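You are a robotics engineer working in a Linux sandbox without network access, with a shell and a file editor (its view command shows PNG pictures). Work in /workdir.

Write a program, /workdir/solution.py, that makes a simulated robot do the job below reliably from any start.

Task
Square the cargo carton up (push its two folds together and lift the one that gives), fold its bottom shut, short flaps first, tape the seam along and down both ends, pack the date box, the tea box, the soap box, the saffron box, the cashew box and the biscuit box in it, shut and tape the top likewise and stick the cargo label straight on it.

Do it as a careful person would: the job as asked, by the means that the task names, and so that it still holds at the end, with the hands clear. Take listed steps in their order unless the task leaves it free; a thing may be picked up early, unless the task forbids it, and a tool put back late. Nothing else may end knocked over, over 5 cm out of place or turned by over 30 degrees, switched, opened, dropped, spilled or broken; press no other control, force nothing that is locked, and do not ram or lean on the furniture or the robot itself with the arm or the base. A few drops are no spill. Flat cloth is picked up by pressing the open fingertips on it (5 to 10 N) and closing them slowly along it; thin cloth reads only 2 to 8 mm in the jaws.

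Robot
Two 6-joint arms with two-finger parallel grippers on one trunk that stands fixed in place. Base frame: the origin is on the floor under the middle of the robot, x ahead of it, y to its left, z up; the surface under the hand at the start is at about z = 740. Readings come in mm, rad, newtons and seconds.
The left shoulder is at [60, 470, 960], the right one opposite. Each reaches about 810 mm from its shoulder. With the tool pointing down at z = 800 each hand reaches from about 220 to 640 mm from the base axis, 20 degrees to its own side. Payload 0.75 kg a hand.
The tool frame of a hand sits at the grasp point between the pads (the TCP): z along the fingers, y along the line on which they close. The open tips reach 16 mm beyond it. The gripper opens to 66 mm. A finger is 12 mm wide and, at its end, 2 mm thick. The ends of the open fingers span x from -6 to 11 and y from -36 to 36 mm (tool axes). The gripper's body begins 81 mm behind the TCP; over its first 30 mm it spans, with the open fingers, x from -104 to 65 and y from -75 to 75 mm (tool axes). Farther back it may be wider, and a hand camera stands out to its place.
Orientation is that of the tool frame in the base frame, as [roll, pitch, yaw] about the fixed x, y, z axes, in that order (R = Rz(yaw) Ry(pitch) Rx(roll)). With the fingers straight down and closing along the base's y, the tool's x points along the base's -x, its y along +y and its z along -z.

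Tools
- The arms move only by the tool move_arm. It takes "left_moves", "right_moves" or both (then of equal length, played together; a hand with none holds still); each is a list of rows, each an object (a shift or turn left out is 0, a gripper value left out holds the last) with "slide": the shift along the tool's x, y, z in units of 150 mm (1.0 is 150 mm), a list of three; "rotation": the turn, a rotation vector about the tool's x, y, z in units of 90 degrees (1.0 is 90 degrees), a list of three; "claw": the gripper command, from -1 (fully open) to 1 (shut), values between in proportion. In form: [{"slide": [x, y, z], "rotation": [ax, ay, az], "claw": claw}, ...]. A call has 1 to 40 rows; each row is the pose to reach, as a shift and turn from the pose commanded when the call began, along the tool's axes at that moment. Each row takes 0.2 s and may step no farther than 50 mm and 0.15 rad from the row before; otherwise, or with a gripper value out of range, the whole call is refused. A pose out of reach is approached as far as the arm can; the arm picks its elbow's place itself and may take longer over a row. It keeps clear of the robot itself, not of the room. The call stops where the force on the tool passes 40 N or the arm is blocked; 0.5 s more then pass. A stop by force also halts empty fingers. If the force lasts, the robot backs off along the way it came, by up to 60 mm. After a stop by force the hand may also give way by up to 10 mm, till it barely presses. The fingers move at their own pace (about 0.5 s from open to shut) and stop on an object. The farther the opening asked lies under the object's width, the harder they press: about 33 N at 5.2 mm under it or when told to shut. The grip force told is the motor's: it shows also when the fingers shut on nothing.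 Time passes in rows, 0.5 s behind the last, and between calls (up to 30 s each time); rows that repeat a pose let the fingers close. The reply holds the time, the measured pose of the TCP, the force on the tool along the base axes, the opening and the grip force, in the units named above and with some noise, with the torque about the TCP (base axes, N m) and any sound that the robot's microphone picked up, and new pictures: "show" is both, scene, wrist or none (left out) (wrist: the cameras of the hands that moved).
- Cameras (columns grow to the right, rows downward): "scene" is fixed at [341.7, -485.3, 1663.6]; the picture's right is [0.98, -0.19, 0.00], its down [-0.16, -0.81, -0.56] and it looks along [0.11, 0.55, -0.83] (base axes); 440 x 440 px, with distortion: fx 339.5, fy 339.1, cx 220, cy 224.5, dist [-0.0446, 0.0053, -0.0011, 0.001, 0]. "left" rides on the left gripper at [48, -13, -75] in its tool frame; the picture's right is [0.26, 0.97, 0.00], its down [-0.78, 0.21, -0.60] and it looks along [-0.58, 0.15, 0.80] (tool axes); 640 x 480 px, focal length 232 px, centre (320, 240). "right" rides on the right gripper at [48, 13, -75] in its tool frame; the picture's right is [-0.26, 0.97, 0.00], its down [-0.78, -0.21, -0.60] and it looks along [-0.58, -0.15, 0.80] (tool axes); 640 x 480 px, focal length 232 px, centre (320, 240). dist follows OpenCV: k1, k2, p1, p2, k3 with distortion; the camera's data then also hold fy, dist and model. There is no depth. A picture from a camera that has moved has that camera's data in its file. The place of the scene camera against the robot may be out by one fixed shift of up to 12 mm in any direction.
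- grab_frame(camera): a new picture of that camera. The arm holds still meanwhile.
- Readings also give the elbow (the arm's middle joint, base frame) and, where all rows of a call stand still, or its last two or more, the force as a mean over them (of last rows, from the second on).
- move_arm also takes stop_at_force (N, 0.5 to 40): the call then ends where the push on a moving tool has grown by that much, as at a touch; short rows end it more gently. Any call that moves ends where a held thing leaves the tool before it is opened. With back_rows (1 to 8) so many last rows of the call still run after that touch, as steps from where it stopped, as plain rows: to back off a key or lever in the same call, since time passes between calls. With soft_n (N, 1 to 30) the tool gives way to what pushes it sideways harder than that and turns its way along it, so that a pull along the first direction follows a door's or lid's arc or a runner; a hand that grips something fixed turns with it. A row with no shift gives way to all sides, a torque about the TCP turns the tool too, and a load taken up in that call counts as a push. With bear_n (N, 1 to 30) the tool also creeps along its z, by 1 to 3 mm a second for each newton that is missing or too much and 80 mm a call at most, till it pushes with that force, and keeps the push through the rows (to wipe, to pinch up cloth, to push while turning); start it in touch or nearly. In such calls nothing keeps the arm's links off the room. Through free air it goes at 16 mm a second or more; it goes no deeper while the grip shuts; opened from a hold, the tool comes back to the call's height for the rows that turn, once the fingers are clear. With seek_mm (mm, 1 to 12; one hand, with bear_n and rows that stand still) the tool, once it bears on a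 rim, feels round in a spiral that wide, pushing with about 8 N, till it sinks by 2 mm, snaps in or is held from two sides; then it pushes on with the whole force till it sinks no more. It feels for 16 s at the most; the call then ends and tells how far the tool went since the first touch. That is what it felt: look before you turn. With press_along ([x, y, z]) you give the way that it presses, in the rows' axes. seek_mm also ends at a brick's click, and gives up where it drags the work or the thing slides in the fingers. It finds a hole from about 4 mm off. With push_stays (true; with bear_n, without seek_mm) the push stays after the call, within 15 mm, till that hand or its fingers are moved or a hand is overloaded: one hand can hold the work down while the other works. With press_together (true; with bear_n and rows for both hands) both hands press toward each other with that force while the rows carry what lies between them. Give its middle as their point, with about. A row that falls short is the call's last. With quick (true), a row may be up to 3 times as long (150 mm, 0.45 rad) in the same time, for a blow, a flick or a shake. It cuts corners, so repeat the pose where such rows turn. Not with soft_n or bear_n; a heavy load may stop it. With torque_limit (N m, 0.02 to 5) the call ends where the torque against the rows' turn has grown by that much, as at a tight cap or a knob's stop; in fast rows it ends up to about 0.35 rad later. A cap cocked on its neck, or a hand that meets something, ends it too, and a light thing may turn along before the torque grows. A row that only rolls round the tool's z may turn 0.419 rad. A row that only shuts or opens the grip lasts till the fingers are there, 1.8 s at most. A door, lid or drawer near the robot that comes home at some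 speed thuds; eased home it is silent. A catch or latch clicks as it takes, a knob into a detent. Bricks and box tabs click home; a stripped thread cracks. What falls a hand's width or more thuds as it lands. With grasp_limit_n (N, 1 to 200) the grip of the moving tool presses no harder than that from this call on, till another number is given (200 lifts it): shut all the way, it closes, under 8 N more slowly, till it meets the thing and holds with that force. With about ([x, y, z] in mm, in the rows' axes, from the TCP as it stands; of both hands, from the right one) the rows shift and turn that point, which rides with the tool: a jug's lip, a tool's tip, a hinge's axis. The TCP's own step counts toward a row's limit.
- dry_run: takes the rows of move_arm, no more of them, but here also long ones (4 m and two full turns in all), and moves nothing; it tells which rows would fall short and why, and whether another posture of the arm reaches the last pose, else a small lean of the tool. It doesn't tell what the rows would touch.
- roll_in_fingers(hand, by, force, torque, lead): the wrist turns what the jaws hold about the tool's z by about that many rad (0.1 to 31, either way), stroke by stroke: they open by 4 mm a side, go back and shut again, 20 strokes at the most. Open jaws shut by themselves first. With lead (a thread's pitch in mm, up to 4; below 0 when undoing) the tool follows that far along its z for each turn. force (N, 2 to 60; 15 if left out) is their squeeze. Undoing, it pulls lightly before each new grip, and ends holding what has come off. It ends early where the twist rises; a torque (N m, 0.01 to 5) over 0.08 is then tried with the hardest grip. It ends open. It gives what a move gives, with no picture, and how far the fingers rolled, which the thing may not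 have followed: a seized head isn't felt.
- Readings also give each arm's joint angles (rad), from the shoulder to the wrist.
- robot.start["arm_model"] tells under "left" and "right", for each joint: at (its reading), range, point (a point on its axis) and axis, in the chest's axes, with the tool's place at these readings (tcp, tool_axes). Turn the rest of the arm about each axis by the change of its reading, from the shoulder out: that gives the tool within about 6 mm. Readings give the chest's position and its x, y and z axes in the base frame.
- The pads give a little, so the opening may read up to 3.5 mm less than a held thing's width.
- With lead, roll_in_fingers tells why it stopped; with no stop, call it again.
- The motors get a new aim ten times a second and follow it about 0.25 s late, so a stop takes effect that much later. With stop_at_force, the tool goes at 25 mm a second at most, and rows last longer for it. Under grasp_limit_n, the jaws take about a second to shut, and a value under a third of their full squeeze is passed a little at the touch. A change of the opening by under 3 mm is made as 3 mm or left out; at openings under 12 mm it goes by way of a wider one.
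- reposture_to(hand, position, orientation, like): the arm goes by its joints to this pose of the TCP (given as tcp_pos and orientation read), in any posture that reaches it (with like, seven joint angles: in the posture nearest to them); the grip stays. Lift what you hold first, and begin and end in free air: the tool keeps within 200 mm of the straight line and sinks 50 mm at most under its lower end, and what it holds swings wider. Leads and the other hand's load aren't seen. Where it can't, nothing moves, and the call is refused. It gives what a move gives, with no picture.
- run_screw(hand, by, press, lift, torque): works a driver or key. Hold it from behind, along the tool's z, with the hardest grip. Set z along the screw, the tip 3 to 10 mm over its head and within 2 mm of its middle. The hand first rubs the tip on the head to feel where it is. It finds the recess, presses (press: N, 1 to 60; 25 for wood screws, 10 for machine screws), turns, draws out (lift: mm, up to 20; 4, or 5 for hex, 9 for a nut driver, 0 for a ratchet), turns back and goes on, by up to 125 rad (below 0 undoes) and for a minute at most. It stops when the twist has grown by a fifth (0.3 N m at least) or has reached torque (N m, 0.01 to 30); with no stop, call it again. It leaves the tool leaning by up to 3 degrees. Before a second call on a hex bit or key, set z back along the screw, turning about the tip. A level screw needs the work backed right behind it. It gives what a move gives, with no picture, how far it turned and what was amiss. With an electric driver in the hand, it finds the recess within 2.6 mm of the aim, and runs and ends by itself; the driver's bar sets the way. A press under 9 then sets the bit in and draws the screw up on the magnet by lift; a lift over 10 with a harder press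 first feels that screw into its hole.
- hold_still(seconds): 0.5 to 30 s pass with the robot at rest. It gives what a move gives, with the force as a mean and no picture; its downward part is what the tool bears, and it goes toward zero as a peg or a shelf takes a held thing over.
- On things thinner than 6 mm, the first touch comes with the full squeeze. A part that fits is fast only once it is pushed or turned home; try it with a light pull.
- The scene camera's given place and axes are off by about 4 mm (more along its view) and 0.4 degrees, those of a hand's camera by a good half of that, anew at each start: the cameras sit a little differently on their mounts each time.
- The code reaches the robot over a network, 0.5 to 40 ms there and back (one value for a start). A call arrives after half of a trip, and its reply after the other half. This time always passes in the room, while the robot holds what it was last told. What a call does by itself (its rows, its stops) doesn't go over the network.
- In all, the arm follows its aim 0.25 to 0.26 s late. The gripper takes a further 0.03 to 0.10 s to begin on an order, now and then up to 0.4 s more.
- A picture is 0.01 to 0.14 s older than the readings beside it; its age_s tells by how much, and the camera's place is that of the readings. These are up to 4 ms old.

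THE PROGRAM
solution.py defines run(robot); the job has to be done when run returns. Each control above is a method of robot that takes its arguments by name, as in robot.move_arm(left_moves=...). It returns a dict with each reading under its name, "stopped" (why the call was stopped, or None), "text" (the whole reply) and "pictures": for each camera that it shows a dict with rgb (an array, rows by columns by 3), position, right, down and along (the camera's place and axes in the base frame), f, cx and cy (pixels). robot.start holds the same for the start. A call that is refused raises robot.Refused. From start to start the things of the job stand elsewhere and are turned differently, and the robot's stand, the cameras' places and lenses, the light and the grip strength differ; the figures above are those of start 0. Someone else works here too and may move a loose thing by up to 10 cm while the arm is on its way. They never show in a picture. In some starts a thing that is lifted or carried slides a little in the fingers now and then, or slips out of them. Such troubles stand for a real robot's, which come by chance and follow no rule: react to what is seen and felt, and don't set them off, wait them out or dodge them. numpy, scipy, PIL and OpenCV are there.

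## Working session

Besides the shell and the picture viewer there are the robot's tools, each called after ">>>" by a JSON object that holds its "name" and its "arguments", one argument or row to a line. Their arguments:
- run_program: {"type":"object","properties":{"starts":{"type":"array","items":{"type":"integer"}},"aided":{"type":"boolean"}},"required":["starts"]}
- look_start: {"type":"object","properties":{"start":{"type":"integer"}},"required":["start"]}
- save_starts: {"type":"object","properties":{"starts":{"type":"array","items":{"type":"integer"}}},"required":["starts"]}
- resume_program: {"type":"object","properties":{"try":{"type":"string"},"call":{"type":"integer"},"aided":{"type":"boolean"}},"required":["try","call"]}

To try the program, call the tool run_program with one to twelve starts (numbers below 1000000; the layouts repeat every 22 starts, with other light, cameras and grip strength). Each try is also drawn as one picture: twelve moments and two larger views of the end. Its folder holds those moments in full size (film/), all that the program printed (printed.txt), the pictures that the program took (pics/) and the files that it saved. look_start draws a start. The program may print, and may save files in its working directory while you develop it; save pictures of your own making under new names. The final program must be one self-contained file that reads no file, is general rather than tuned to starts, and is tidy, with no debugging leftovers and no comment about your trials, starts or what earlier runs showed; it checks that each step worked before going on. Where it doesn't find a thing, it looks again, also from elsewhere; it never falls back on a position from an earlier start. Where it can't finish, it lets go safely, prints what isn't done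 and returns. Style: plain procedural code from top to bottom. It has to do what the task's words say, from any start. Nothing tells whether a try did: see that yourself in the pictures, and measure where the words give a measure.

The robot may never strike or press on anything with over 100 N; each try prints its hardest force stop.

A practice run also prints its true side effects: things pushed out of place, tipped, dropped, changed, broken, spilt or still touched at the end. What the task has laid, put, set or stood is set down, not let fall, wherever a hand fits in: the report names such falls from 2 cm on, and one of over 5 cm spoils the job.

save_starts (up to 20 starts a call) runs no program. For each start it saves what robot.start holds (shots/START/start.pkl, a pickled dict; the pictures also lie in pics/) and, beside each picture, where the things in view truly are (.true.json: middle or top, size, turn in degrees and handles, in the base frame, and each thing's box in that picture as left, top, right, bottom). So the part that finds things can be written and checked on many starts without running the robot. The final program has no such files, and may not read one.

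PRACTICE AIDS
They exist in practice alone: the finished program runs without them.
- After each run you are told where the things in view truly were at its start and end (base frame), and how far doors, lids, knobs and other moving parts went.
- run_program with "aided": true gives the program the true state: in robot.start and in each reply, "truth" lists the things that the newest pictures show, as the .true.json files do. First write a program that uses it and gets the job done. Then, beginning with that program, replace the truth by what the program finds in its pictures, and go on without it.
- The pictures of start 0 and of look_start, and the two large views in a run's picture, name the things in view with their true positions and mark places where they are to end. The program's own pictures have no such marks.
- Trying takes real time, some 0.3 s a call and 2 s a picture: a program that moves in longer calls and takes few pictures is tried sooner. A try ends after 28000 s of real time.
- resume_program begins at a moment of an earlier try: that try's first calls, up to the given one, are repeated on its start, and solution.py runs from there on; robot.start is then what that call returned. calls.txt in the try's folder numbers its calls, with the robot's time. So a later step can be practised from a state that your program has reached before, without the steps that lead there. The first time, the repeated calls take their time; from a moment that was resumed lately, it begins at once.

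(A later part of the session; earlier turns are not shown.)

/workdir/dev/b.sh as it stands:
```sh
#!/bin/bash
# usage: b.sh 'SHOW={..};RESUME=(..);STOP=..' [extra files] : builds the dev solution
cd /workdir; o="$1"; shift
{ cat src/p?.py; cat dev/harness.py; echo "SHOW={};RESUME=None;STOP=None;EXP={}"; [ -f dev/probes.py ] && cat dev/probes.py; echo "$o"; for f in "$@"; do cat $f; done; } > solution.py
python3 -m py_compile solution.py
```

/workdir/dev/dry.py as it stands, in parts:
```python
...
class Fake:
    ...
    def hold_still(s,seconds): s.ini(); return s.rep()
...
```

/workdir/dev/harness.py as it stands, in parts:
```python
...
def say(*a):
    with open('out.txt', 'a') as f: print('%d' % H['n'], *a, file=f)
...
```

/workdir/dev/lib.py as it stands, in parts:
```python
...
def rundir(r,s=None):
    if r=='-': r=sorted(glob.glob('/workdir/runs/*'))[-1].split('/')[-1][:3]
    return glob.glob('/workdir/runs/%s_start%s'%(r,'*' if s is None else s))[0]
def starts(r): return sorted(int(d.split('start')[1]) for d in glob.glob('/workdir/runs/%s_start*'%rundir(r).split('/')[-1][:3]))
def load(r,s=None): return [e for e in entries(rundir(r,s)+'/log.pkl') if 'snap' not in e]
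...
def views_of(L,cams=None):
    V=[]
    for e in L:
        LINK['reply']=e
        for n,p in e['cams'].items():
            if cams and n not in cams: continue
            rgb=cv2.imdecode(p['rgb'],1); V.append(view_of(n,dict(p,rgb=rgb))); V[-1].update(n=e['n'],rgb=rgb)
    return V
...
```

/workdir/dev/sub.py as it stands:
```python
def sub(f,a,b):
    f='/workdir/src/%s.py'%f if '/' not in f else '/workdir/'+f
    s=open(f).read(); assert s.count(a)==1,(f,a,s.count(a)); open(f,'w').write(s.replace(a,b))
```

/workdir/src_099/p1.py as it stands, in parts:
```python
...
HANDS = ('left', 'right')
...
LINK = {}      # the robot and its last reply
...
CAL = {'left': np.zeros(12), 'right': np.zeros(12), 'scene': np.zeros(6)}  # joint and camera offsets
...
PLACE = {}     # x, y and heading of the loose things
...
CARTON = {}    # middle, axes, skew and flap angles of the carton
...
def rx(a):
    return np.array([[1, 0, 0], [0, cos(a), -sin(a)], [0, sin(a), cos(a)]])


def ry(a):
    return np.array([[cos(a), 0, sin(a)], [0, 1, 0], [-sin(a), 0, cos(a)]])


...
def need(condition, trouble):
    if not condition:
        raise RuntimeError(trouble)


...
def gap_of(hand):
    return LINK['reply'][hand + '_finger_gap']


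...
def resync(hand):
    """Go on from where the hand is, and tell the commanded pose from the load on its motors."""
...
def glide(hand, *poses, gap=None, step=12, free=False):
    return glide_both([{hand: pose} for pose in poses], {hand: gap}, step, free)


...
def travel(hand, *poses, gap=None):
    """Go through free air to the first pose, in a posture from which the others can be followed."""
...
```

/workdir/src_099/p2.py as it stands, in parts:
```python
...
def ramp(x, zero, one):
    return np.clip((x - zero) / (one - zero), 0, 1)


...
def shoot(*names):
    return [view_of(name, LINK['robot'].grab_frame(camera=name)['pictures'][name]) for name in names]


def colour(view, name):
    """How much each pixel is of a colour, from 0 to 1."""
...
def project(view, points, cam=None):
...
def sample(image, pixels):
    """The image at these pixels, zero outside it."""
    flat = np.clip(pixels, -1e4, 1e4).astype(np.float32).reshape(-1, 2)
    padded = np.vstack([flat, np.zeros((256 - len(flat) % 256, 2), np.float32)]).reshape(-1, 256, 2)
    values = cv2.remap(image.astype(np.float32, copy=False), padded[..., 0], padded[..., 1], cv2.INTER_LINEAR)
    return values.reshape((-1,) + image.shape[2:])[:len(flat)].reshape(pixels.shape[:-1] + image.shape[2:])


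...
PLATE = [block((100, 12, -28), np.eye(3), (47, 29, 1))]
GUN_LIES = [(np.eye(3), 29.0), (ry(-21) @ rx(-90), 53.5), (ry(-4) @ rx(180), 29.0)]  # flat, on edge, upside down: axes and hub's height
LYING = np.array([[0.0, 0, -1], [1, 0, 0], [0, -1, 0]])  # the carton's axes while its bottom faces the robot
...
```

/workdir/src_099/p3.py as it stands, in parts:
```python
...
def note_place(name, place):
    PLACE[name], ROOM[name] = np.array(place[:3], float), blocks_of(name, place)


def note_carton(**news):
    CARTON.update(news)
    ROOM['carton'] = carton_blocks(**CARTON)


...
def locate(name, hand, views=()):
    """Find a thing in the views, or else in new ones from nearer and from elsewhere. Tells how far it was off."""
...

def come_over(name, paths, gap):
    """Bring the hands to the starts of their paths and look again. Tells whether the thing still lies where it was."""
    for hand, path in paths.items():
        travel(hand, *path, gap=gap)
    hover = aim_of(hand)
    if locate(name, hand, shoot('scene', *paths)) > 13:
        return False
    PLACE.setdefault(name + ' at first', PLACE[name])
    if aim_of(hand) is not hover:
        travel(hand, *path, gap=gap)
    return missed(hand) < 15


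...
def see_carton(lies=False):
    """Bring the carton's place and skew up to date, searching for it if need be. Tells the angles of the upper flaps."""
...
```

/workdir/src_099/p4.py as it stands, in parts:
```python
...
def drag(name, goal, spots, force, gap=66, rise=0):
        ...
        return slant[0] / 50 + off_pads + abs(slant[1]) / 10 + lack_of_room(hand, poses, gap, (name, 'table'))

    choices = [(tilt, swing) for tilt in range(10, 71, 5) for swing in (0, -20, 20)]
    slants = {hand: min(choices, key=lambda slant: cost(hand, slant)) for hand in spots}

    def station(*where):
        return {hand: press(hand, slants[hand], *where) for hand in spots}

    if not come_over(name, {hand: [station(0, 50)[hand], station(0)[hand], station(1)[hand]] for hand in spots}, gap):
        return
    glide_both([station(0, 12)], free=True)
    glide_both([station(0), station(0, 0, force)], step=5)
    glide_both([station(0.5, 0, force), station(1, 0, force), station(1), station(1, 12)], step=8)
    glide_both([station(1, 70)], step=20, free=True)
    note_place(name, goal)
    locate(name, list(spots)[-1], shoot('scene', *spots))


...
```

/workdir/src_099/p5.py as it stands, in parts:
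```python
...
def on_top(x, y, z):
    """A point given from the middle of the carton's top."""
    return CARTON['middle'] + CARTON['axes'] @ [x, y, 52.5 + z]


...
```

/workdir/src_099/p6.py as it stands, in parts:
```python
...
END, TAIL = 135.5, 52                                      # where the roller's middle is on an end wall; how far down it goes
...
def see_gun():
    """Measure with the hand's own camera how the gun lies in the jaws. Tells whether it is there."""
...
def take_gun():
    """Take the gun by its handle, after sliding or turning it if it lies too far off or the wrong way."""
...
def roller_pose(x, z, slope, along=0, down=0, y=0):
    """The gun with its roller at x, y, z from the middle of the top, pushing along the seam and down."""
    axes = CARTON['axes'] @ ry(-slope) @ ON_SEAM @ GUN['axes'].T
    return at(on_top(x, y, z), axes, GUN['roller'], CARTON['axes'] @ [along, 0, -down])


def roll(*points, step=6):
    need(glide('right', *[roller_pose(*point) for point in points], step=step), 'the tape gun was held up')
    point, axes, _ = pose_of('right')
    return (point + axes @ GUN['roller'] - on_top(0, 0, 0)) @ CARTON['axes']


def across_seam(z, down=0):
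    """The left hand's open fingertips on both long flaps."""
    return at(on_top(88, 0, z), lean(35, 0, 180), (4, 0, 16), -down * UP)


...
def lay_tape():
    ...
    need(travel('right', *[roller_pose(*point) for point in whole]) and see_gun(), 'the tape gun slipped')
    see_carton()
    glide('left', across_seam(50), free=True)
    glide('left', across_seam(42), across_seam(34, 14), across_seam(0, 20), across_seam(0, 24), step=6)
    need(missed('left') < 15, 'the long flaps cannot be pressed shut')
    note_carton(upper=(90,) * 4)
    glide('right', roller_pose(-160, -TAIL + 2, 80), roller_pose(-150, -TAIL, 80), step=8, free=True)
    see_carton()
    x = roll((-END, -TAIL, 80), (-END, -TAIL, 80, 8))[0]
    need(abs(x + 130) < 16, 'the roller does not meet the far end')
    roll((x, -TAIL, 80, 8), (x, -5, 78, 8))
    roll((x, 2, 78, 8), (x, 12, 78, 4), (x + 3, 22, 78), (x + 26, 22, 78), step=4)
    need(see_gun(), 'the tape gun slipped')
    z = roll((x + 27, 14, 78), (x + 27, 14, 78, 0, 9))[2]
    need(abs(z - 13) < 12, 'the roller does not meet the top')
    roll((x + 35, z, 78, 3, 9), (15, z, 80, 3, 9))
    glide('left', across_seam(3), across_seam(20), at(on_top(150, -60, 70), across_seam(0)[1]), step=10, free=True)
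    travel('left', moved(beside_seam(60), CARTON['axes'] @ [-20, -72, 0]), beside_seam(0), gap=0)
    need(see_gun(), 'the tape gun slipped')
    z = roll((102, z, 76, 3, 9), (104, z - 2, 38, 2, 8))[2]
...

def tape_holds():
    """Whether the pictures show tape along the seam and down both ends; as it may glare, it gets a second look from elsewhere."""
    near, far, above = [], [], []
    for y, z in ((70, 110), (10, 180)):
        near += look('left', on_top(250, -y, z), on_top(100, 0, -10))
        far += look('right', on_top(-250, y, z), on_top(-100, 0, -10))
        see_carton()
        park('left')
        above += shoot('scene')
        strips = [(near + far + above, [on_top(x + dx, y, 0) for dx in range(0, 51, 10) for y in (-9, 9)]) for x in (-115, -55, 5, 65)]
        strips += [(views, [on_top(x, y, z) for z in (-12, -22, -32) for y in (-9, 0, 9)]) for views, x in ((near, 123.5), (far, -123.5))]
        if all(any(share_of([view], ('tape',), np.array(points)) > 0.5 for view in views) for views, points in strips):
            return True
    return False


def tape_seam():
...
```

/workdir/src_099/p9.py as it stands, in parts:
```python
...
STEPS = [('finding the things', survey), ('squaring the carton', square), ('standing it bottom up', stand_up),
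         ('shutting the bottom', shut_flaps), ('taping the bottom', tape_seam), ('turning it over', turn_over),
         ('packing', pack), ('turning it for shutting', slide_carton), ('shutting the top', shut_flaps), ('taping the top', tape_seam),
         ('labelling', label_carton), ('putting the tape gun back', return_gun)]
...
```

View /workdir/v.png

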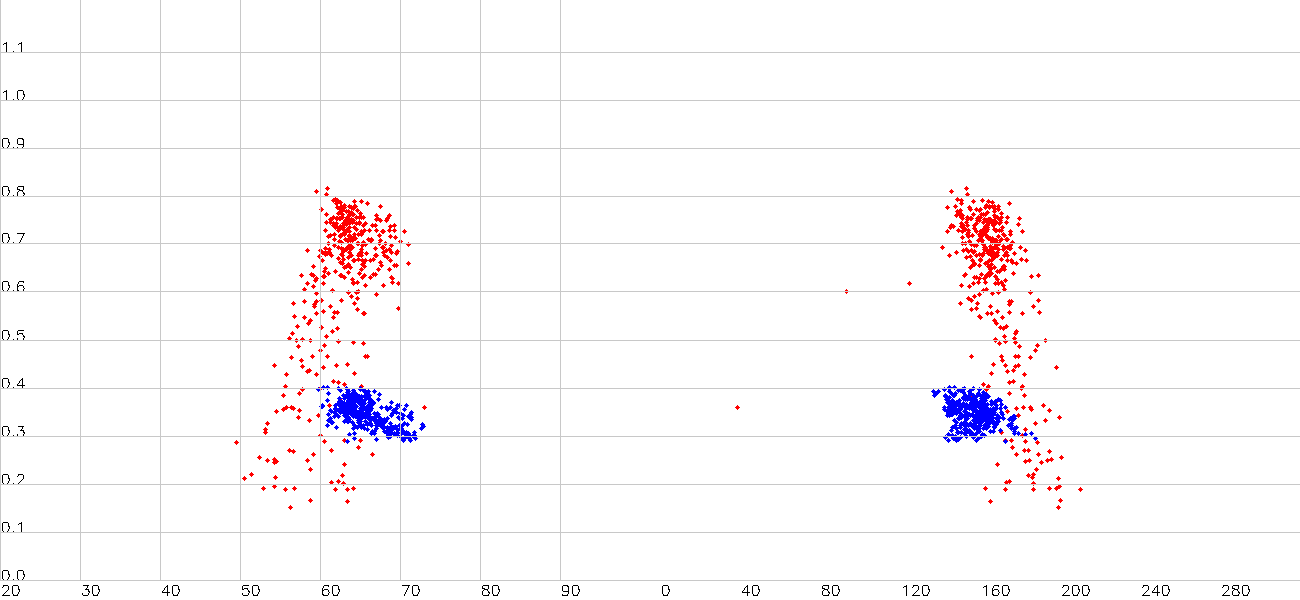

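```bash
cd /workdir; cat > /tmp/a.py <<'E'
exec(open('/workdir/dev/lib.py').read())
T=[];C=[]
for r in ('097','099','100'):
  for s in starts(r):
    L=load(r,s); out=open(rundir(r,s)+'/out.txt').read()
    if 'tape False' in out and s not in (128,): continue
    for i,e in enumerate(L):
        if 'tape_holds' in e['tag'] and 'see_carton' not in e['tag'] and e['cams']:
            if s==128 and 470<e['n']<500: continue
            CAL.update(e['cal']); CARTON.update(L[min(i+5,len(L)-1)]['carton'])
            if CARTON['axes'][2,2]<0.9: CARTON.update(e['carton'])
            v=views_of([e])[0]
            if v['name']=='scene': continue
            for xs in (range(-115,-60,10),range(-55,0,10),range(5,60,10),range(65,116,10)):
                def g(ys):
                    p=project(v,np.array([on_top(x,y,0) for x in xs for y in ys])); ok=(sample(1-colour(v,'dark'),p)>0.9)
                    return np.array([np.median(sample(v[k],p)[ok]) for k in ('hue','sat','light')]) if ok.sum()>5 else None
                t,c,c2=g((-9,9)),g((-42,42)),g((-65,65))
                if t is not None and c is not None: T.append([t[0]-c[0],t[1]-c[1],t[2]/c[2],t[1]])
                if c2 is not None and c is not None: C.append([c[0]-c2[0],c[1]-c2[1],c[2]/c2[2],c[1]])
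T=np.array(T);C=np.array(C)
np.set_printoptions(precision=2)
G=T[T[:,3]<0.56]; print(len(T),len(G)); print(np.percentile(G,[0,2,10,50,90,98,100],axis=0)); print(np.percentile(C,[0,2,10,50,90,98,100],axis=0))
print(G[np.argsort(G[:,2])][:14])
E
python3 /tmp/a.py 2>&1 | tail -40
```

```text
399 104
[[-11.83  -0.2    0.26   0.15]
 [-11.14  -0.16   1.04   0.17]
 [ -9.31  -0.12   1.06   0.2 ]
 [ -6.38   0.05   1.1    0.39]
 [ -4.67   0.18   1.17   0.53]
 [ -3.49   0.23   1.22   0.56]
 [  9.4    0.26   1.24   0.56]]
[[-2.13 -0.01  0.91  0.28]
 [-1.4  -0.    0.96  0.3 ]
 [-0.84 -0.    0.97  0.31]
 [-0.1   0.    0.99  0.35]
 [ 0.54  0.01  1.01  0.38]
 [ 0.93  0.02  1.02  0.39]
 [ 1.49  0.02  1.05  0.4 ]]
[[ 9.4   0.01  0.26  0.36]
 [-6.6   0.23  1.03  0.55]
 [-4.72  0.24  1.04  0.55]
 [-3.41  0.26  1.04  0.55]
 [-5.21  0.13  1.05  0.43]
 [-5.12  0.18  1.05  0.49]
 [-4.93  0.17  1.06  0.5 ]
 [-5.18  0.16  1.06  0.47]
 [-4.38  0.17  1.06  0.49]
 [-5.38  0.2   1.06  0.52]
 [-4.45  0.22  1.06  0.56]
 [-5.05  0.1   1.06  0.4 ]
 [-5.59  0.17  1.06  0.46]
 [-5.28  0.13  1.06  0.45]]
```

```bash
cd /workdir; rm -rf src_100; cp -r src src_100; python3 - <<'E'
exec(open('/workdir/dev/sub.py').read())
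sub('p6','''def tape_holds():
    """Whether the pictures show tape along the seam and down both ends; as it may glare, it gets a second look from elsewhere."""''',
'''def shows_tape(view, points):
    """Whether most of the points are in the tape's colour or, where it glares, lighter and redder than the bare card beside them."""
    bare = project(view, np.vstack([points + y * CARTON['axes'][:, 1] for y in (-48, 48)]))
    weights = sample(colour(view, 'card'), bare) + 1e-6
    hue, light = (np.average(sample(view[key], bare), weights=weights) for key in ('hue', 'light'))
    view['colours']['glare'] = ramp(np.abs(view['hue'] - hue + 11), 9, 7) * ramp(view['light'], 1.02 * light, 1.06 * light)
    return share_of([view], ('tape', 'glare') if weights.sum() > 4 else ('tape',), points) > 0.5


def tape_holds():
    """Whether the pictures show tape along the seam and down both ends; if not, it gets a second look from elsewhere."""''')
sub('p6',"any(share_of([view], ('tape',), np.array(points)) > 0.5 for view in views)","any(shows_tape(view, np.array(points)) for view in views)")
sub('p3','def come_over(name, paths, gap):','def come_over(name, paths, gap, leeway=13):')
sub('p3',"shoot('scene', *paths)) > 13:","shoot('scene', *paths)) > leeway:")
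sub('p4','''for hand in spots}, gap):
        return
''','''for hand in spots}, gap, 25):
        return
    start = PLACE[name]
''')
sub('p2','(ry(-4) @ rx(180), 29.0)','(ry(-2) @ rx(180), 29.0)')
E
cat > /tmp/a.py <<'E'
exec(open('/workdir/dev/lib.py').read())
_s=share_of; LAST=[0]
def share_of(*a): LAST[0]=_s(*a); return LAST[0]
for r in ('095','097','099','100'):
  for s in starts(r):
    L=load(r,s); near=[];far=[];ab=[]; last=-99
    for i,e in enumerate(L):
        if 'tape_holds' in e['tag'] and 'see_carton' not in e['tag'] and e['cams']:
            if e['n']-last>12: near=[];far=[];ab=[]
            last=e['n']; CAL.update(e['cal']); v=views_of([e])[0]
            {'left':near,'right':far,'scene':ab}[v['name']].append(v)
            if v['name']!='scene': continue
            CARTON.update(e['carton'])
            strips = [(near + far + ab, [on_top(x + dx, y, 0) for dx in range(0, 51, 10) for y in (-9, 9)]) for x in (-115, -55, 5, 65)]
            strips += [(views, [on_top(x, y, z) for z in (-12, -22, -32) for y in (-9, 0, 9)]) for views, x in ((near, 123.5), (far, -123.5))]
            old=[max(_s([v],('tape',),np.array(p)) for v in vs) for vs,p in strips]
            new=[max((shows_tape(v,np.array(p)),LAST[0])[1] for v in vs) for vs,p in strips]
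            if min(old)<0.7 or min(new)<0.7: print(r,s,e['n'],' '.join('%.2f'%x for x in old),'->',' '.join('%.2f'%x for x in new))
E
python3 /tmp/a.py 2>&1 | tail -40
```

```text
095 80 179 0.00 0.03 0.00 0.00 0.00 0.00 -> 0.03 0.03 0.00 0.02 0.00 0.00
095 80 188 0.01 0.03 0.03 0.00 0.00 0.00 -> 0.04 0.03 0.03 0.03 0.00 0.00
095 88 198 0.00 0.00 0.04 0.00 0.00 0.00 -> 0.03 0.00 0.04 0.05 0.00 0.00
095 88 207 0.03 0.04 0.05 0.00 0.00 0.00 -> 0.06 0.04 0.05 0.04 0.00 0.05
097 104 169 0.00 0.02 0.00 0.00 0.00 0.00 -> 0.12 0.02 0.00 0.06 0.14 0.00
097 104 178 0.00 0.06 0.03 0.00 0.00 0.00 -> 0.11 0.06 0.03 0.06 0.06 0.00
097 110 205 0.00 0.00 0.01 0.00 0.00 0.00 -> 0.03 0.00 0.01 0.00 0.00 0.00
097 110 214 0.00 0.05 0.01 0.01 0.00 0.00 -> 0.02 0.05 0.04 0.02 0.00 0.00
099 113 199 0.91 0.91 0.91 0.91 0.91 0.55 -> 0.91 0.91 0.91 0.91 0.91 0.91
099 114 211 0.80 0.91 0.91 0.91 0.00 0.91 -> 0.91 0.91 0.91 0.91 0.00 0.91
099 114 220 0.89 0.91 0.91 0.91 0.08 0.91 -> 0.91 0.91 0.91 0.91 0.09 0.91
100 125 206 0.85 0.91 0.91 0.91 0.91 0.54 -> 0.91 0.91 0.91 0.91 0.91 0.91
100 128 485 0.12 0.90 0.91 0.91 0.91 0.00 -> 0.76 0.91 0.91 0.91 0.91 0.27
100 128 494 0.38 0.89 0.91 0.91 0.91 0.01 -> 0.76 0.91 0.91 0.91 0.91 0.24
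100 128 552 0.29 0.91 0.91 0.91 0.91 0.91 -> 0.91 0.91 0.91 0.91 0.91 0.91
100 128 561 0.42 0.91 0.91 0.91 0.91 0.91 -> 0.91 0.91 0.91 0.91 0.91 0.91
100 135 222 0.82 0.91 0.91 0.91 0.91 0.00 -> 0.91 0.91 0.91 0.91 0.91 0.00
100 135 231 0.90 0.91 0.91 0.91 0.91 0.01 -> 0.91 0.91 0.91 0.91 0.91 0.01
100 135 293 0.85 0.91 0.91 0.91 0.91 0.68 -> 0.91 0.91 0.91 0.91 0.91 0.91
```

```bash
cd /workdir; cat > /tmp/pr.py <<'E'
def probe():
    take_gun()
    whole = [(-165, 25, 78), (-150, -TAIL, 80), (-END, 20, 78), (0, 12, 78)]
    travel('left', across_seam(75), across_seam(0), gap=66)
    need(travel('right', *[roller_pose(*point) for point in whole]) and see_gun(), 'the tape gun slipped')
    see_carton()
    glide('left', across_seam(50), free=True)
    glide('left', across_seam(42), across_seam(34, 14), across_seam(0, 20), across_seam(0, 24), step=6)
    note_carton(upper=(90,) * 4)
    def hd():
        r = LINK['reply']; return ''.join(w[0] for w in __import__('re').findall('rip|snap', str(r.get('heard')))) or '-'
    def F(): return (np.array(LINK['reply']['right_wrist_force']) @ CARTON['axes'])[0]
    for rep in range(3):
      for f0, f1, sl in VAR:
        glide('right', roller_pose(-165, 25, 78), roller_pose(-160, -TAIL + 2, 80), roller_pose(-150, -TAIL, 80), step=8, free=True)
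        x = roll((-END, -TAIL, sl), (-END, -TAIL, sl, f0))[0]; o = ['%.0f F%.1f %s' % (x, F(), hd())]
        p = roll((x, -TAIL, sl, f0), (x, -5, sl - 2, f1)); o += ['%.0f %.0f F%.1f g%.1f %s' % (p[0], p[2], F(), gap_of('right'), hd())]
        roll((x, 2, 78, f1), (x, 12, 78, 4), (x + 3, 22, 78), (x + 26, 22, 78), step=4); o += [hd()]
        z = roll((x + 27, 14, 78), (x + 27, 14, 78, 0, 9))[2]; o += [hd()]
        roll((x + 35, z, 78, 3, 9), (x + 55, z, 80, 3, 9)); o += [hd()]
        roll((x + 55, 30, 78), (x + 55, 90, 78), (-165, 90, 78), step=12); o += [hd()]
        say('VAR', f0, f1, sl, ' | '.join(o)); see_gun()
    raise KeyboardInterrupt
VAR = [(8, 8, 80), (8, 11, 80), (6, 6, 80), (8, 11, 84), (10, 14, 84)]
STEPS[9] = ('tape2', probe)
E
dev/b.sh "SHOW={};RESUME=('100_start128','tape2')" /tmp/pr.py; head -3 runs/100_start128/calls.txt; grep '==' runs/100_start128/out.txt | grep tape2
```

```text
1 4.2 s move_arm
2 5.2 s move_arm
3 5.2 s grab_frame
429 == tape2 893 s
```

>>> {"name": "resume_program", "arguments": {
  "try": "100_start128",
  "call": 429,
  "aided": true
}}

```text
start 128: the program ran to its end; ended at 1243 s after 137 calls; force stops 0; side effects: parcel back top is still touched; parcel front top is still touched; parcel gun is still touched; picture: runs/101_start128/film.png
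truly, at the start (base frame, mm): cargo carton middle [383.0, 102.0, 742.0], turned -86.0 degrees; date box middle [331.0, 334.0, 758.0], turned 96.0 degrees; cargo carton inside top [339.0, 99.0, 828.0], turned -86.0 degrees; tea box middle [611.0, 442.0, 760.0], turned 66.0 degrees; soap box middle [308.0, 450.0, 755.0], turned -153.0 degrees; saffron box middle [509.0, 341.0, 751.0], turned -74.0 degrees; cashew box middle [619.0, 306.0, 759.0], turned 99.0 degrees; biscuit box middle [453.0, 475.0, 757.0], turned -20.0 degrees; cargo label middle [292.0, -286.0, 815.0], turned -101.0 degrees; cargo carton back bottom flap middle [300.0, -74.0, 752.0], turned to 0.0 degrees (shut 90.0, open 0.0); cargo carton back wall middle [394.0, -68.0, 752.0], turned to 178.0 degrees (shut 90.0, open 0.0); cargo carton front bottom flap middle [289.0, 96.0, 742.0], turned to 0.0 degrees (shut 90.0, open 0.0); cargo carton left bottom flap middle [291.0, 131.0, 749.0], turned to 0.0 degrees (shut 90.0, open 0.0); cargo carton left wall middle [381.0, 137.0, 749.0], turned to 2.0 degrees (shut 90.0, open 0.0); cargo carton back top flap middle [488.0, -62.0, 752.0], turned to 0.0 degrees (shut 90.0, open 0.0); cargo carton front top flap middle [477.0, 108.0, 742.0], turned to 0.0 degrees (shut 90.0, open 0.0)
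truly, at the end (base frame, mm): cargo carton middle [458.0, 31.0, 792.0], turned -33.0 degrees; date box middle [341.0, -46.0, 765.0], turned 147.0 degrees; tea box middle [390.0, 18.0, 767.0], turned 146.0 degrees; soap box middle [432.0, -104.0, 762.0], turned 149.0 degrees; saffron box middle [472.0, -35.0, 758.0], turned 144.0 degrees; cashew box middle [434.0, -111.0, 796.0], turned 146.0 degrees; cargo label middle [292.0, -286.0, 815.0], turned -101.0 degrees; cargo carton left top flap middle [345.0, 1.0, 839.0], turned to 90.0 degrees (shut 90.0, open 0.0); cargo carton left wall middle [309.0, 25.0, 792.0], turned to 89.5 degrees (shut 90.0, open 0.0); cargo carton front top flap middle [434.0, -5.0, 843.0], turned to 90.3 degrees (shut 90.0, open 0.0); cargo carton back top flap middle [387.0, -79.0, 843.0], turned to 90.3 degrees (shut 90.0, open 0.0); red tape gun middle [574.0, -141.0, 1078.0], turned -37.0 degrees; cargo carton front bottom flap middle [434.0, -5.0, 742.0], turned to 90.0 degrees (shut 90.0, open 0.0); cargo carton back bottom flap middle [387.0, -79.0, 742.0], turned to 90.0 degrees (shut 90.0, open 0.0); cargo carton right top flap middle [477.0, -85.0, 839.0], turned to 90.0 degrees (shut 90.0, open 0.0); cargo carton right bottom flap middle [477.0, -85.0, 745.0], turned to 89.7 degrees (shut 90.0, open 0.0)
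truly, parts that move: cargo carton back bottom flap turns from 90 (shut) to 0 (open) degrees: 0 at the start, -2.8 to 90.3 on the way, 90 at the end; cargo carton back wall turns from 90 (shut) to 0 (open) degrees: 178 at the start, 45 to 178 on the way, 90.5 at the end; cargo carton front bottom flap turns from 90 (shut) to 0 (open) degrees: 0 at the start, -1.5 to 90.3 on the way, 90 at the end; cargo carton left bottom flap turns from 90 (shut) to 0 (open) degrees: 0 at the start, 0 to 115.1 on the way, 89.7 at the end; cargo carton left wall turns from 90 (shut) to 0 (open) degrees: 2 at the start, 2 to 135 on the way, 89.5 at the end; cargo carton back top flap turns from 90 (shut) to 0 (open) degrees: 0 at the start, -3.2 to 90.3 on the way, 90.3 at the end; cargo carton front top flap turns from 90 (shut) to 0 (open) degrees: 0 at the start, -1.4 to 90.3 on the way, 90.3 at the end; cargo carton left top flap turns from 90 (shut) to 0 (open) degrees: 0 at the start, 0 to 113.7 on the way, 90 at the end
```

```bash
cd /workdir; grep VAR runs/101_start128/out.txt
```

```text
453 VAR 8 8 80 -124 F-5.2 - | -113 -1 F-3.1 g22.8 rr | - | r | r | s
461 VAR 8 11 80 -124 F-5.2 - | -103 6 F-3.9 g22.8 rr | - | - | r | s
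469 VAR 6 6 80 -128 F-5.1 - | -122 -4 F-2.5 g22.4 - | - | r | r | s
477 VAR 8 11 84 -124 F-3.5 - | -115 -4 F-6.6 g22.8 rr | - | r | r | s
485 VAR 10 14 84 -115 F-4.4 - | -101 -2 F-6.2 g25.2 rsrr | r | r | r | s
493 VAR 8 8 80 -122 F-4.5 - | -109 2 F-2.2 g22.8 - | - | r | r | s
501 VAR 8 11 80 -122 F-5.4 - | -104 3 F-4.4 g22.8 rr | - | r | r | s
509 VAR 6 6 80 -129 F-5.2 - | -122 -1 F-2.6 g22.1 - | - | r | r | s
517 VAR 8 11 84 -122 F-3.4 - | -113 -2 F-5.2 g22.8 rr | - | r | r | s
525 VAR 10 14 84 -116 F-4.0 r | -96 -1 F-6.2 g25.2 srsrr | r | r | r | s
533 VAR 8 8 80 -123 F-5.0 - | -113 -5 F-3.4 g22.8 - | - | r | r | s
541 VAR 8 11 80 -122 F-5.1 - | -113 -5 F-5.4 g22.8 - | - | r | r | s
549 VAR 6 6 80 -128 F-4.3 - | -123 -4 F-3.8 g22.1 - | - | r | r | s
557 VAR 8 11 84 -125 F-2.9 - | -113 -6 F-6.1 g22.8 - | - | r | r | s
565 VAR 10 14 84 -115 F-3.2 - | -94 -6 F-6.1 g25.2 rsrr | r | - | r | s
```

```bash
cd /workdir; python3 - <<'E'
s=open('/tmp/pr.py').read()
s=s.replace("    for rep in range(3):","""    def sl_():
        t = [t for t in LINK['reply']['truth'] if 'gun' in t['name']][0]; d = (np.array(t['centre']) - t['handles'][0]) @ CARTON['axes']
        return 's%.0f' % (np.degrees(np.arctan2(-d[2], -d[0])) + 11.2)
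    for rep in range(3):""")
s=s.replace("        x = roll((-END","        see_carton()\n        x = roll((-END")
s=s.replace("o = ['%.0f F%.1f %s' % (x, F(), hd())]","o = ['%.0f F%.1f %s %s' % (x, F(), sl_(), hd())]")
s=s.replace("(x, -5, sl - 2, f1)); o += ['%.0f %.0f F%.1f g%.1f %s' % (p[0], p[2], F(), gap_of('right'), hd())]","(x, -5, s1, f1)); o += ['%.0f %.0f F%.1f g%.1f %s %s' % (p[0], p[2], F(), gap_of('right'), sl_(), hd())]")
s=s.replace("for f0, f1, sl in VAR","for f0, f1, sl, s1 in VAR").replace("f0, f1, sl, ' | '","f0, f1, sl, s1, ' | '")
s=s.replace("VAR = [(8, 8, 80), (8, 11, 80), (6, 6, 80), (8, 11, 84), (10, 14, 84)]","VAR = [(8, 11, 84, 78), (8, 8, 80, 78), (9, 11, 87, 82), (9, 9, 84, 72), (8, 11, 80, 78), (9, 12, 83, 80)]")
open('/tmp/pr.py','w').write(s)
E
dev/b.sh "SHOW={};RESUME=('100_start128','tape2')" /tmp/pr.py
```

```text
(no output)
```

>>> {"name": "resume_program", "arguments": {
  "try": "100_start128",
  "call": 429,
  "aided": true
}}

```text
start 128: the program ran to its end; ended at 1319 s after 216 calls; force stops 0; side effects: parcel back top is still touched; parcel front top is still touched; parcel gun is still touched; picture: runs/102_start128/film.png
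truly, at the start (base frame, mm): cargo carton middle [383.0, 102.0, 742.0], turned -86.0 degrees; date box middle [331.0, 334.0, 758.0], turned 96.0 degrees; cargo carton inside top [339.0, 99.0, 828.0], turned -86.0 degrees; tea box middle [611.0, 442.0, 760.0], turned 66.0 degrees; soap box middle [308.0, 450.0, 755.0], turned -153.0 degrees; saffron box middle [509.0, 341.0, 751.0], turned -74.0 degrees; cashew box middle [619.0, 306.0, 759.0], turned 99.0 degrees; biscuit box middle [453.0, 475.0, 757.0], turned -20.0 degrees; cargo label middle [292.0, -286.0, 815.0], turned -101.0 degrees; cargo carton back bottom flap middle [300.0, -74.0, 752.0], turned to 0.0 degrees (shut 90.0, open 0.0); cargo carton back wall middle [394.0, -68.0, 752.0], turned to 178.0 degrees (shut 90.0, open 0.0); cargo carton front bottom flap middle [289.0, 96.0, 742.0], turned to 0.0 degrees (shut 90.0, open 0.0); cargo carton left bottom flap middle [291.0, 131.0, 749.0], turned to 0.0 degrees (shut 90.0, open 0.0); cargo carton left wall middle [381.0, 137.0, 749.0], turned to 2.0 degrees (shut 90.0, open 0.0); cargo carton back top flap middle [488.0, -62.0, 752.0], turned to 0.0 degrees (shut 90.0, open 0.0); cargo carton front top flap middle [477.0, 108.0, 742.0], turned to 0.0 degrees (shut 90.0, open 0.0)
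truly, at the end (base frame, mm): cargo carton middle [458.0, 30.0, 792.0], turned -33.0 degrees; soap box middle [433.0, -105.0, 762.0], turned 149.0 degrees; cargo label middle [292.0, -286.0, 815.0], turned -101.0 degrees; cargo carton left top flap middle [346.0, 0.0, 839.0], turned to 90.0 degrees (shut 90.0, open 0.0); cargo carton left wall middle [309.0, 24.0, 792.0], turned to 89.5 degrees (shut 90.0, open 0.0); cargo carton front top flap middle [435.0, -6.0, 843.0], turned to 90.3 degrees (shut 90.0, open 0.0); cargo carton back top flap middle [388.0, -80.0, 843.0], turned to 90.3 degrees (shut 90.0, open 0.0); red tape gun middle [571.0, -147.0, 1086.0], turned -32.0 degrees; cargo carton back wall middle [365.0, -116.0, 792.0], turned to 90.5 degrees (shut 90.0, open 0.0); cargo carton back bottom flap middle [388.0, -80.0, 742.0], turned to 90.0 degrees (shut 90.0, open 0.0); cargo carton right bottom flap middle [477.0, -86.0, 745.0], turned to 89.7 degrees (shut 90.0, open 0.0); label feeder middle [318.0, -291.0, 777.0], turned -101.0 degrees; leaflet middle [780.0, -71.0, 873.0], turned -89.0 degrees
truly, parts that move: cargo carton back bottom flap turns from 90 (shut) to 0 (open) degrees: 0 at the start, 0 to 90 on the way, 90 at the end; cargo carton back wall turns from 90 (shut) to 0 (open) degrees: 178 at the start, 90.5 to 178 on the way, 90.5 at the end; cargo carton front bottom flap turns from 90 (shut) to 0 (open) degrees: 0 at the start, 0 to 90 on the way, 90 at the end; cargo carton left bottom flap turns from 90 (shut) to 0 (open) degrees: 0 at the start, 0 to 89.7 on the way, 89.7 at the end; cargo carton left wall turns from 90 (shut) to 0 (open) degrees: 2 at the start, 2 to 89.5 on the way, 89.5 at the end; cargo carton back top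 flap turns from 90 (shut) to 0 (open) degrees: 0 at the start, 0 to 90.3 on the way, 90.3 at the end; cargo carton front top flap turns from 90 (shut) to 0 (open) degrees: 0 at the start, 0 to 90.3 on the way, 90.3 at the end; cargo carton left top flap turns from 90 (shut) to 0 (open) degrees: 87.8 at the start, 87.8 to 90 on the way, 90 at the end
```

```bash
cd /workdir; grep VAR runs/102_start128/out.txt
```

```text
457 VAR 8 11 84 78 -123 F-5.4 s82 - | -111 -1 F-5.5 g23.1 s73 rr | - | - | r | s
468 VAR 8 8 80 78 -123 F-4.3 s78 - | -113 -4 F-4.8 g22.8 s73 r | r | - | r | s
479 VAR 9 11 87 82 -118 F-2.3 s84 - | -106 3 F-4.9 g23.1 s77 rsrr | r | r | r | s
490 VAR 9 9 84 72 -119 F-4.2 s81 - | -110 -3 F-3.2 g22.8 s66 rr | r | - | r | rs
501 VAR 8 11 80 78 -123 F-4.3 s78 - | -103 4 F-4.2 g23.1 s73 rr | - | - | r | rs
512 VAR 9 12 83 80 -117 F-3.8 s79 r | -110 -6 F-7.6 g23.1 s74 srsrr | r | r | r | s
523 VAR 8 11 84 78 -122 F-3.3 s82 - | -109 -1 F-4.9 g22.8 s72 rr | - | - | r | s
534 VAR 8 8 80 78 -123 F-3.9 s78 - | -109 -0 F-2.7 g22.8 s73 - | r | r | r | s
545 VAR 9 11 87 82 -117 F-3.6 s83 - | -102 5 F-4.3 g23.1 s76 rr | r | r | r | s
556 VAR 9 9 84 72 -117 F-1.7 s81 - | -100 3 F-2.2 g23.1 s67 rr | r | - | r | s
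567 VAR 8 11 80 78 -123 F-4.4 s78 - | -106 1 F-3.4 g22.8 s73 rr | - | - | r | s
578 VAR 9 12 83 80 -117 F-1.7 s80 - | -91 7 F-2.2 g23.5 s74 rr | r | r | r | s
589 VAR 8 11 84 78 -123 F-2.7 s82 - | -99 3 F-2.4 g23.1 s73 r | - | r | r | s
600 VAR 8 8 80 78 -122 F-4.2 s78 - | -103 1 F-1.7 g22.8 s73 r | - | r | r | s
611 VAR 9 11 87 82 -117 F-4.5 s83 - | -95 6 F-1.6 g23.5 s76 rr | r | r | r | s
622 VAR 9 9 84 72 -117 F-1.8 s81 - | -94 4 F-2.1 g22.8 s67 rr | r | - | r | s
633 VAR 8 11 80 78 -121 F-4.1 s78 - | -98 3 F-2.7 g23.1 s72 r | r | - | r | s
644 VAR 9 12 83 80 -118 F-2.5 s80 - | -92 6 F-2.9 g23.5 s73 rr | - | r | r | s
```

```bash
cd /workdir; python3 - <<'E'
exec(open('/workdir/dev/sub.py').read())
sub('p6','''    x = roll((-END, -TAIL, 80), (-END, -TAIL, 80, 8))[0]
    need(abs(x + 130) < 16, 'the roller does not meet the far end')
    roll((x, -TAIL, 80, 8), (x, -5, 78, 8))
    roll((x, 2, 78, 8), (x, 12, 78, 4), (x + 3, 22, 78), (x + 26, 22, 78), step=4)''','''    x = roll((-END, -TAIL, 82), (-END, -TAIL, 82, 9))[0]
    need(abs(x + 128) < 17, 'the roller does not meet the far end')
    roll((x, -TAIL, 82, 9), (x, -5, 72, 9))
    roll((x, 2, 72, 9), (x, 12, 75, 4), (x + 3, 22, 78), (x + 26, 22, 78), step=4)''')
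sub('p6',"(-150, -TAIL, 80), (-END, 20, 78)","(-150, -TAIL, 82), (-END, 20, 78)")
E
cat > /tmp/pr.py <<'E'
def probe():
    LINK['reply'] = LINK['robot'].hold_still(seconds=0.5)
    for h in HANDS: resync(h)
    note_carton(upper=(90,) * 4); see_carton()
    note_place('gun', [528, -566, -130]); locate('gun', 'right', shoot('scene', 'right'))
    tape_seam()
STEPS[9] = ('tape2', probe)
E
dev/b.sh "SHOW={};RESUME=('100_start128','tape2')" /tmp/pr.py
```

```text
(no output)
```

>>> {"name": "resume_program", "arguments": {
  "try": "100_start128",
  "call": 577,
  "aided": true
}}

```text
start 128: the program ran to its end; ended at 1531 s after 115 calls; force stops 0; side effects: none; picture: runs/103_start128/film.png
truly, at the start (base frame, mm): cargo carton middle [383.0, 102.0, 742.0], turned -86.0 degrees; date box middle [331.0, 334.0, 758.0], turned 96.0 degrees; cargo carton inside top [339.0, 99.0, 828.0], turned -86.0 degrees; tea box middle [611.0, 442.0, 760.0], turned 66.0 degrees; soap box middle [308.0, 450.0, 755.0], turned -153.0 degrees; saffron box middle [509.0, 341.0, 751.0], turned -74.0 degrees; cashew box middle [619.0, 306.0, 759.0], turned 99.0 degrees; biscuit box middle [453.0, 475.0, 757.0], turned -20.0 degrees; cargo label middle [292.0, -286.0, 815.0], turned -101.0 degrees; cargo carton back bottom flap middle [300.0, -74.0, 752.0], turned to 0.0 degrees (shut 90.0, open 0.0); cargo carton back wall middle [394.0, -68.0, 752.0], turned to 178.0 degrees (shut 90.0, open 0.0); cargo carton front bottom flap middle [289.0, 96.0, 742.0], turned to 0.0 degrees (shut 90.0, open 0.0); cargo carton left bottom flap middle [291.0, 131.0, 749.0], turned to 0.0 degrees (shut 90.0, open 0.0); cargo carton left wall middle [381.0,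 137.0, 749.0], turned to 2.0 degrees (shut 90.0, open 0.0); cargo carton back top flap middle [488.0, -62.0, 752.0], turned to 0.0 degrees (shut 90.0, open 0.0); cargo carton front top flap middle [477.0, 108.0, 742.0], turned to 0.0 degrees (shut 90.0, open 0.0)
truly, at the end (base frame, mm): cargo carton middle [461.0, 28.0, 792.0], turned -33.0 degrees; cargo label middle [388.0, -77.0, 845.0], turned 57.0 degrees; label feeder middle [318.0, -291.0, 777.0], turned -101.0 degrees; red tape gun middle [521.0, -390.0, 769.0], turned 88.0 degrees; cargo carton back wall middle [367.0, -119.0, 792.0], turned to 90.5 degrees (shut 90.0, open 0.0); cargo carton back top flap middle [391.0, -82.0, 843.0], turned to 90.3 degrees (shut 90.0, open 0.0); cargo carton right top flap middle [480.0, -89.0, 839.0], turned to 90.0 degrees (shut 90.0, open 0.0); cargo carton right wall middle [516.0, -112.0, 792.0], turned to 89.5 degrees (shut 90.0, open 0.0)
truly, parts that move: cargo carton back bottom flap turns from 90 (shut) to 0 (open) degrees: 0 at the start, 0 to 90 on the way, 90 at the end; cargo carton back wall turns from 90 (shut) to 0 (open) degrees: 178 at the start, 90.5 to 178 on the way, 90.5 at the end; cargo carton front bottom flap turns from 90 (shut) to 0 (open) degrees: 0 at the start, 0 to 0 on the way, 0 at the end; cargo carton left bottom flap turns from 90 (shut) to 0 (open) degrees: 0 at the start, 0 to 89.7 on the way, 89.7 at the end; cargo carton left wall turns from 90 (shut) to 0 (open) degrees: 2 at the start, 2 to 89.5 on the way, 89.5 at the end; cargo carton back top flap turns from 90 (shut) to 0 (open) degrees: 0 at the start, 0 to 90.3 on the way, 90.3 at the end; cargo carton front top flap turns from 90 (shut) to 0 (open) degrees: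 0 at the start, 0 to 90.3 on the way, 90.2 at the end; cargo carton left top flap turns from 90 (shut) to 0 (open) degrees: 87.8 at the start, 87.8 to 90 on the way, 90 at the end
The carton is packed, taped and labelled.
```

```bash
cd /workdir; cut -c1-150 runs/103_start128/out.txt | tail -60
```

```text
429 == tape2 893 s
433 see probe [402.5 -43.5 792.5] 146 skew 0 [90 90 90 90] moved 2 err [-0.8 -0.6  0.5] -0.7 true wall [89.5] tilt 90 lb90 bt90 ft90 lt90 rt90
435 locate gun [ 597.9 -392.8 -236.6] off 215 err [159.1   4.3  35.4] calls 0
435 drag gun [ 597.9 -392.8 -236.6] [ 537.9 -372.8 -236.6]
438 locate gun [ 594.6 -392.1 -236.8] off 3 err [-7.6  1.7 -0.8] calls 0
444 locate gun [ 538.1 -373.  -236.6] off 0 err [-6.8  3.1 -0.6] calls 0
444 drag gun [ 538.1 -373.  -236.6] [ 478.1 -373.  -236.6]
447 locate gun [ 537.9 -373.1 -236.3] off 0 err [-6.5  3.5 -0.3] calls 0
453 locate gun [ 478.1 -373.7 -236.7] off 1 err [-6.9  4.3 -0.7] calls 0
462 gun [-0.2 -6.3 -1.3 -3.4  1.9  4.2] score 0.75 gap 22 [ 5.3 -0.1  4.6]
466 gun [-0.  -6.5 -1.2 -2.8  2.2  4. ] score 0.66 gap 22 [ 5.5 -3.6  4.7]
469 see lay_tape [403.2 -41.4 792.5] 146 skew 0 [90 90 90 90] moved 2 err [0.4 1.2 0.5] -1.0 true wall [89.5] tilt 90 bt90 ft90 lt90 rt90
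475 see lay_tape [404.  -46.3 792.5] 146 skew -0 [90 90 90 90] moved 5 err [-1.3 -1.4  0.5] -1.0 true wall [89.5] tilt 90 bt90 ft90 lt90 rt90
476 roll [-136  -52   82    9] [-122   -2  -53] F [-6 -5 -3]  
477 roll [-122   -5   72    9] [-107   -8    2] F [-4 -1 -4] riprip 
478 roll [-96  22  78] [-98   1  22] F [-2 -7 -3] rip 
479 gun [ 0.  -5.5 -1.2 -1.8  2.5  5.4] score 0.71 gap 22 [ 6.1 -2.9  3.5]
480 roll [-95  14  78   0   9] [-93   4   9] F [1 3 4]  
481 roll [15  9 80  3  9] [20  2  9] F [-2 -3  5] ripriprip 
484 gun [ 0.1 -5.8 -1.2 -2.4  2.6  5.3] score 0.71 gap 22 [ 6.2 -4.4  2.5]
485 roll [104   7  38   2   8] [108   5  -1] F [-5  4 -1] ripriprip 
487 roll [114   1  38   4   7] [123   3  -1] F [-5  5  0] rip 
488 roll [141 -19  39   2] [151   1 -20] F [ 0  0 -2]  
489 roll [136 -21  38  -9] [122   3 -23] F [ 2  5 -5] rip 
490 roll [122 -65  38  -9   1] [121   3 -66] F [ 8  1 -2] riprip SNAP
491 !! probe/tape_seam/lay_tape:1618 None heard: snap
491 roll [162 -74  70] [166  -1 -72] F [-1  5 -4]  SNAP
492 roll [175 -20  75] [176   0 -20] F [ 1  0 -6]  
508 see tape_holds [402.6 -44.4 792.5] 147 skew -0 [90 90 90 90] moved 2 err [-3.7  1.1  0.5] -0.1 true wall [89.5] tilt 90 bb90 bt90 ft90 lt90 rt90
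510 tape True [0.27, 0.91, 0.91, 0.91, 0.91, 0.91, 0.91]
510 == label 1438 s
520 see_label [ 3.2  1.3 -0.7] 0.86 cargo label [385.0, -80.0, 903.0] y58 t51 (0 ago)
523 see stick_label [403.4 -43.  792.5] 146 skew -0 [90 90 90 90] moved 2 err [-2.5  2.3  0.5] -0.7 true wall [89.5] tilt 90 bt90 ft90 lt90 rt90
542 see check_label [405.4 -43.4 792.5] 146 skew -1 [90 90 90 90] moved 2 err [-3.2  4.3  0.5] -0.9 true wall [89.5] tilt 90 bb90 bt90 ft90 lt90 rt90
542 label [-2. 43.  0.] y0.9 0 [844.0, 846.0] 0.95
542 == home 1525 s
544 == end 1531 s, cpu 58
```

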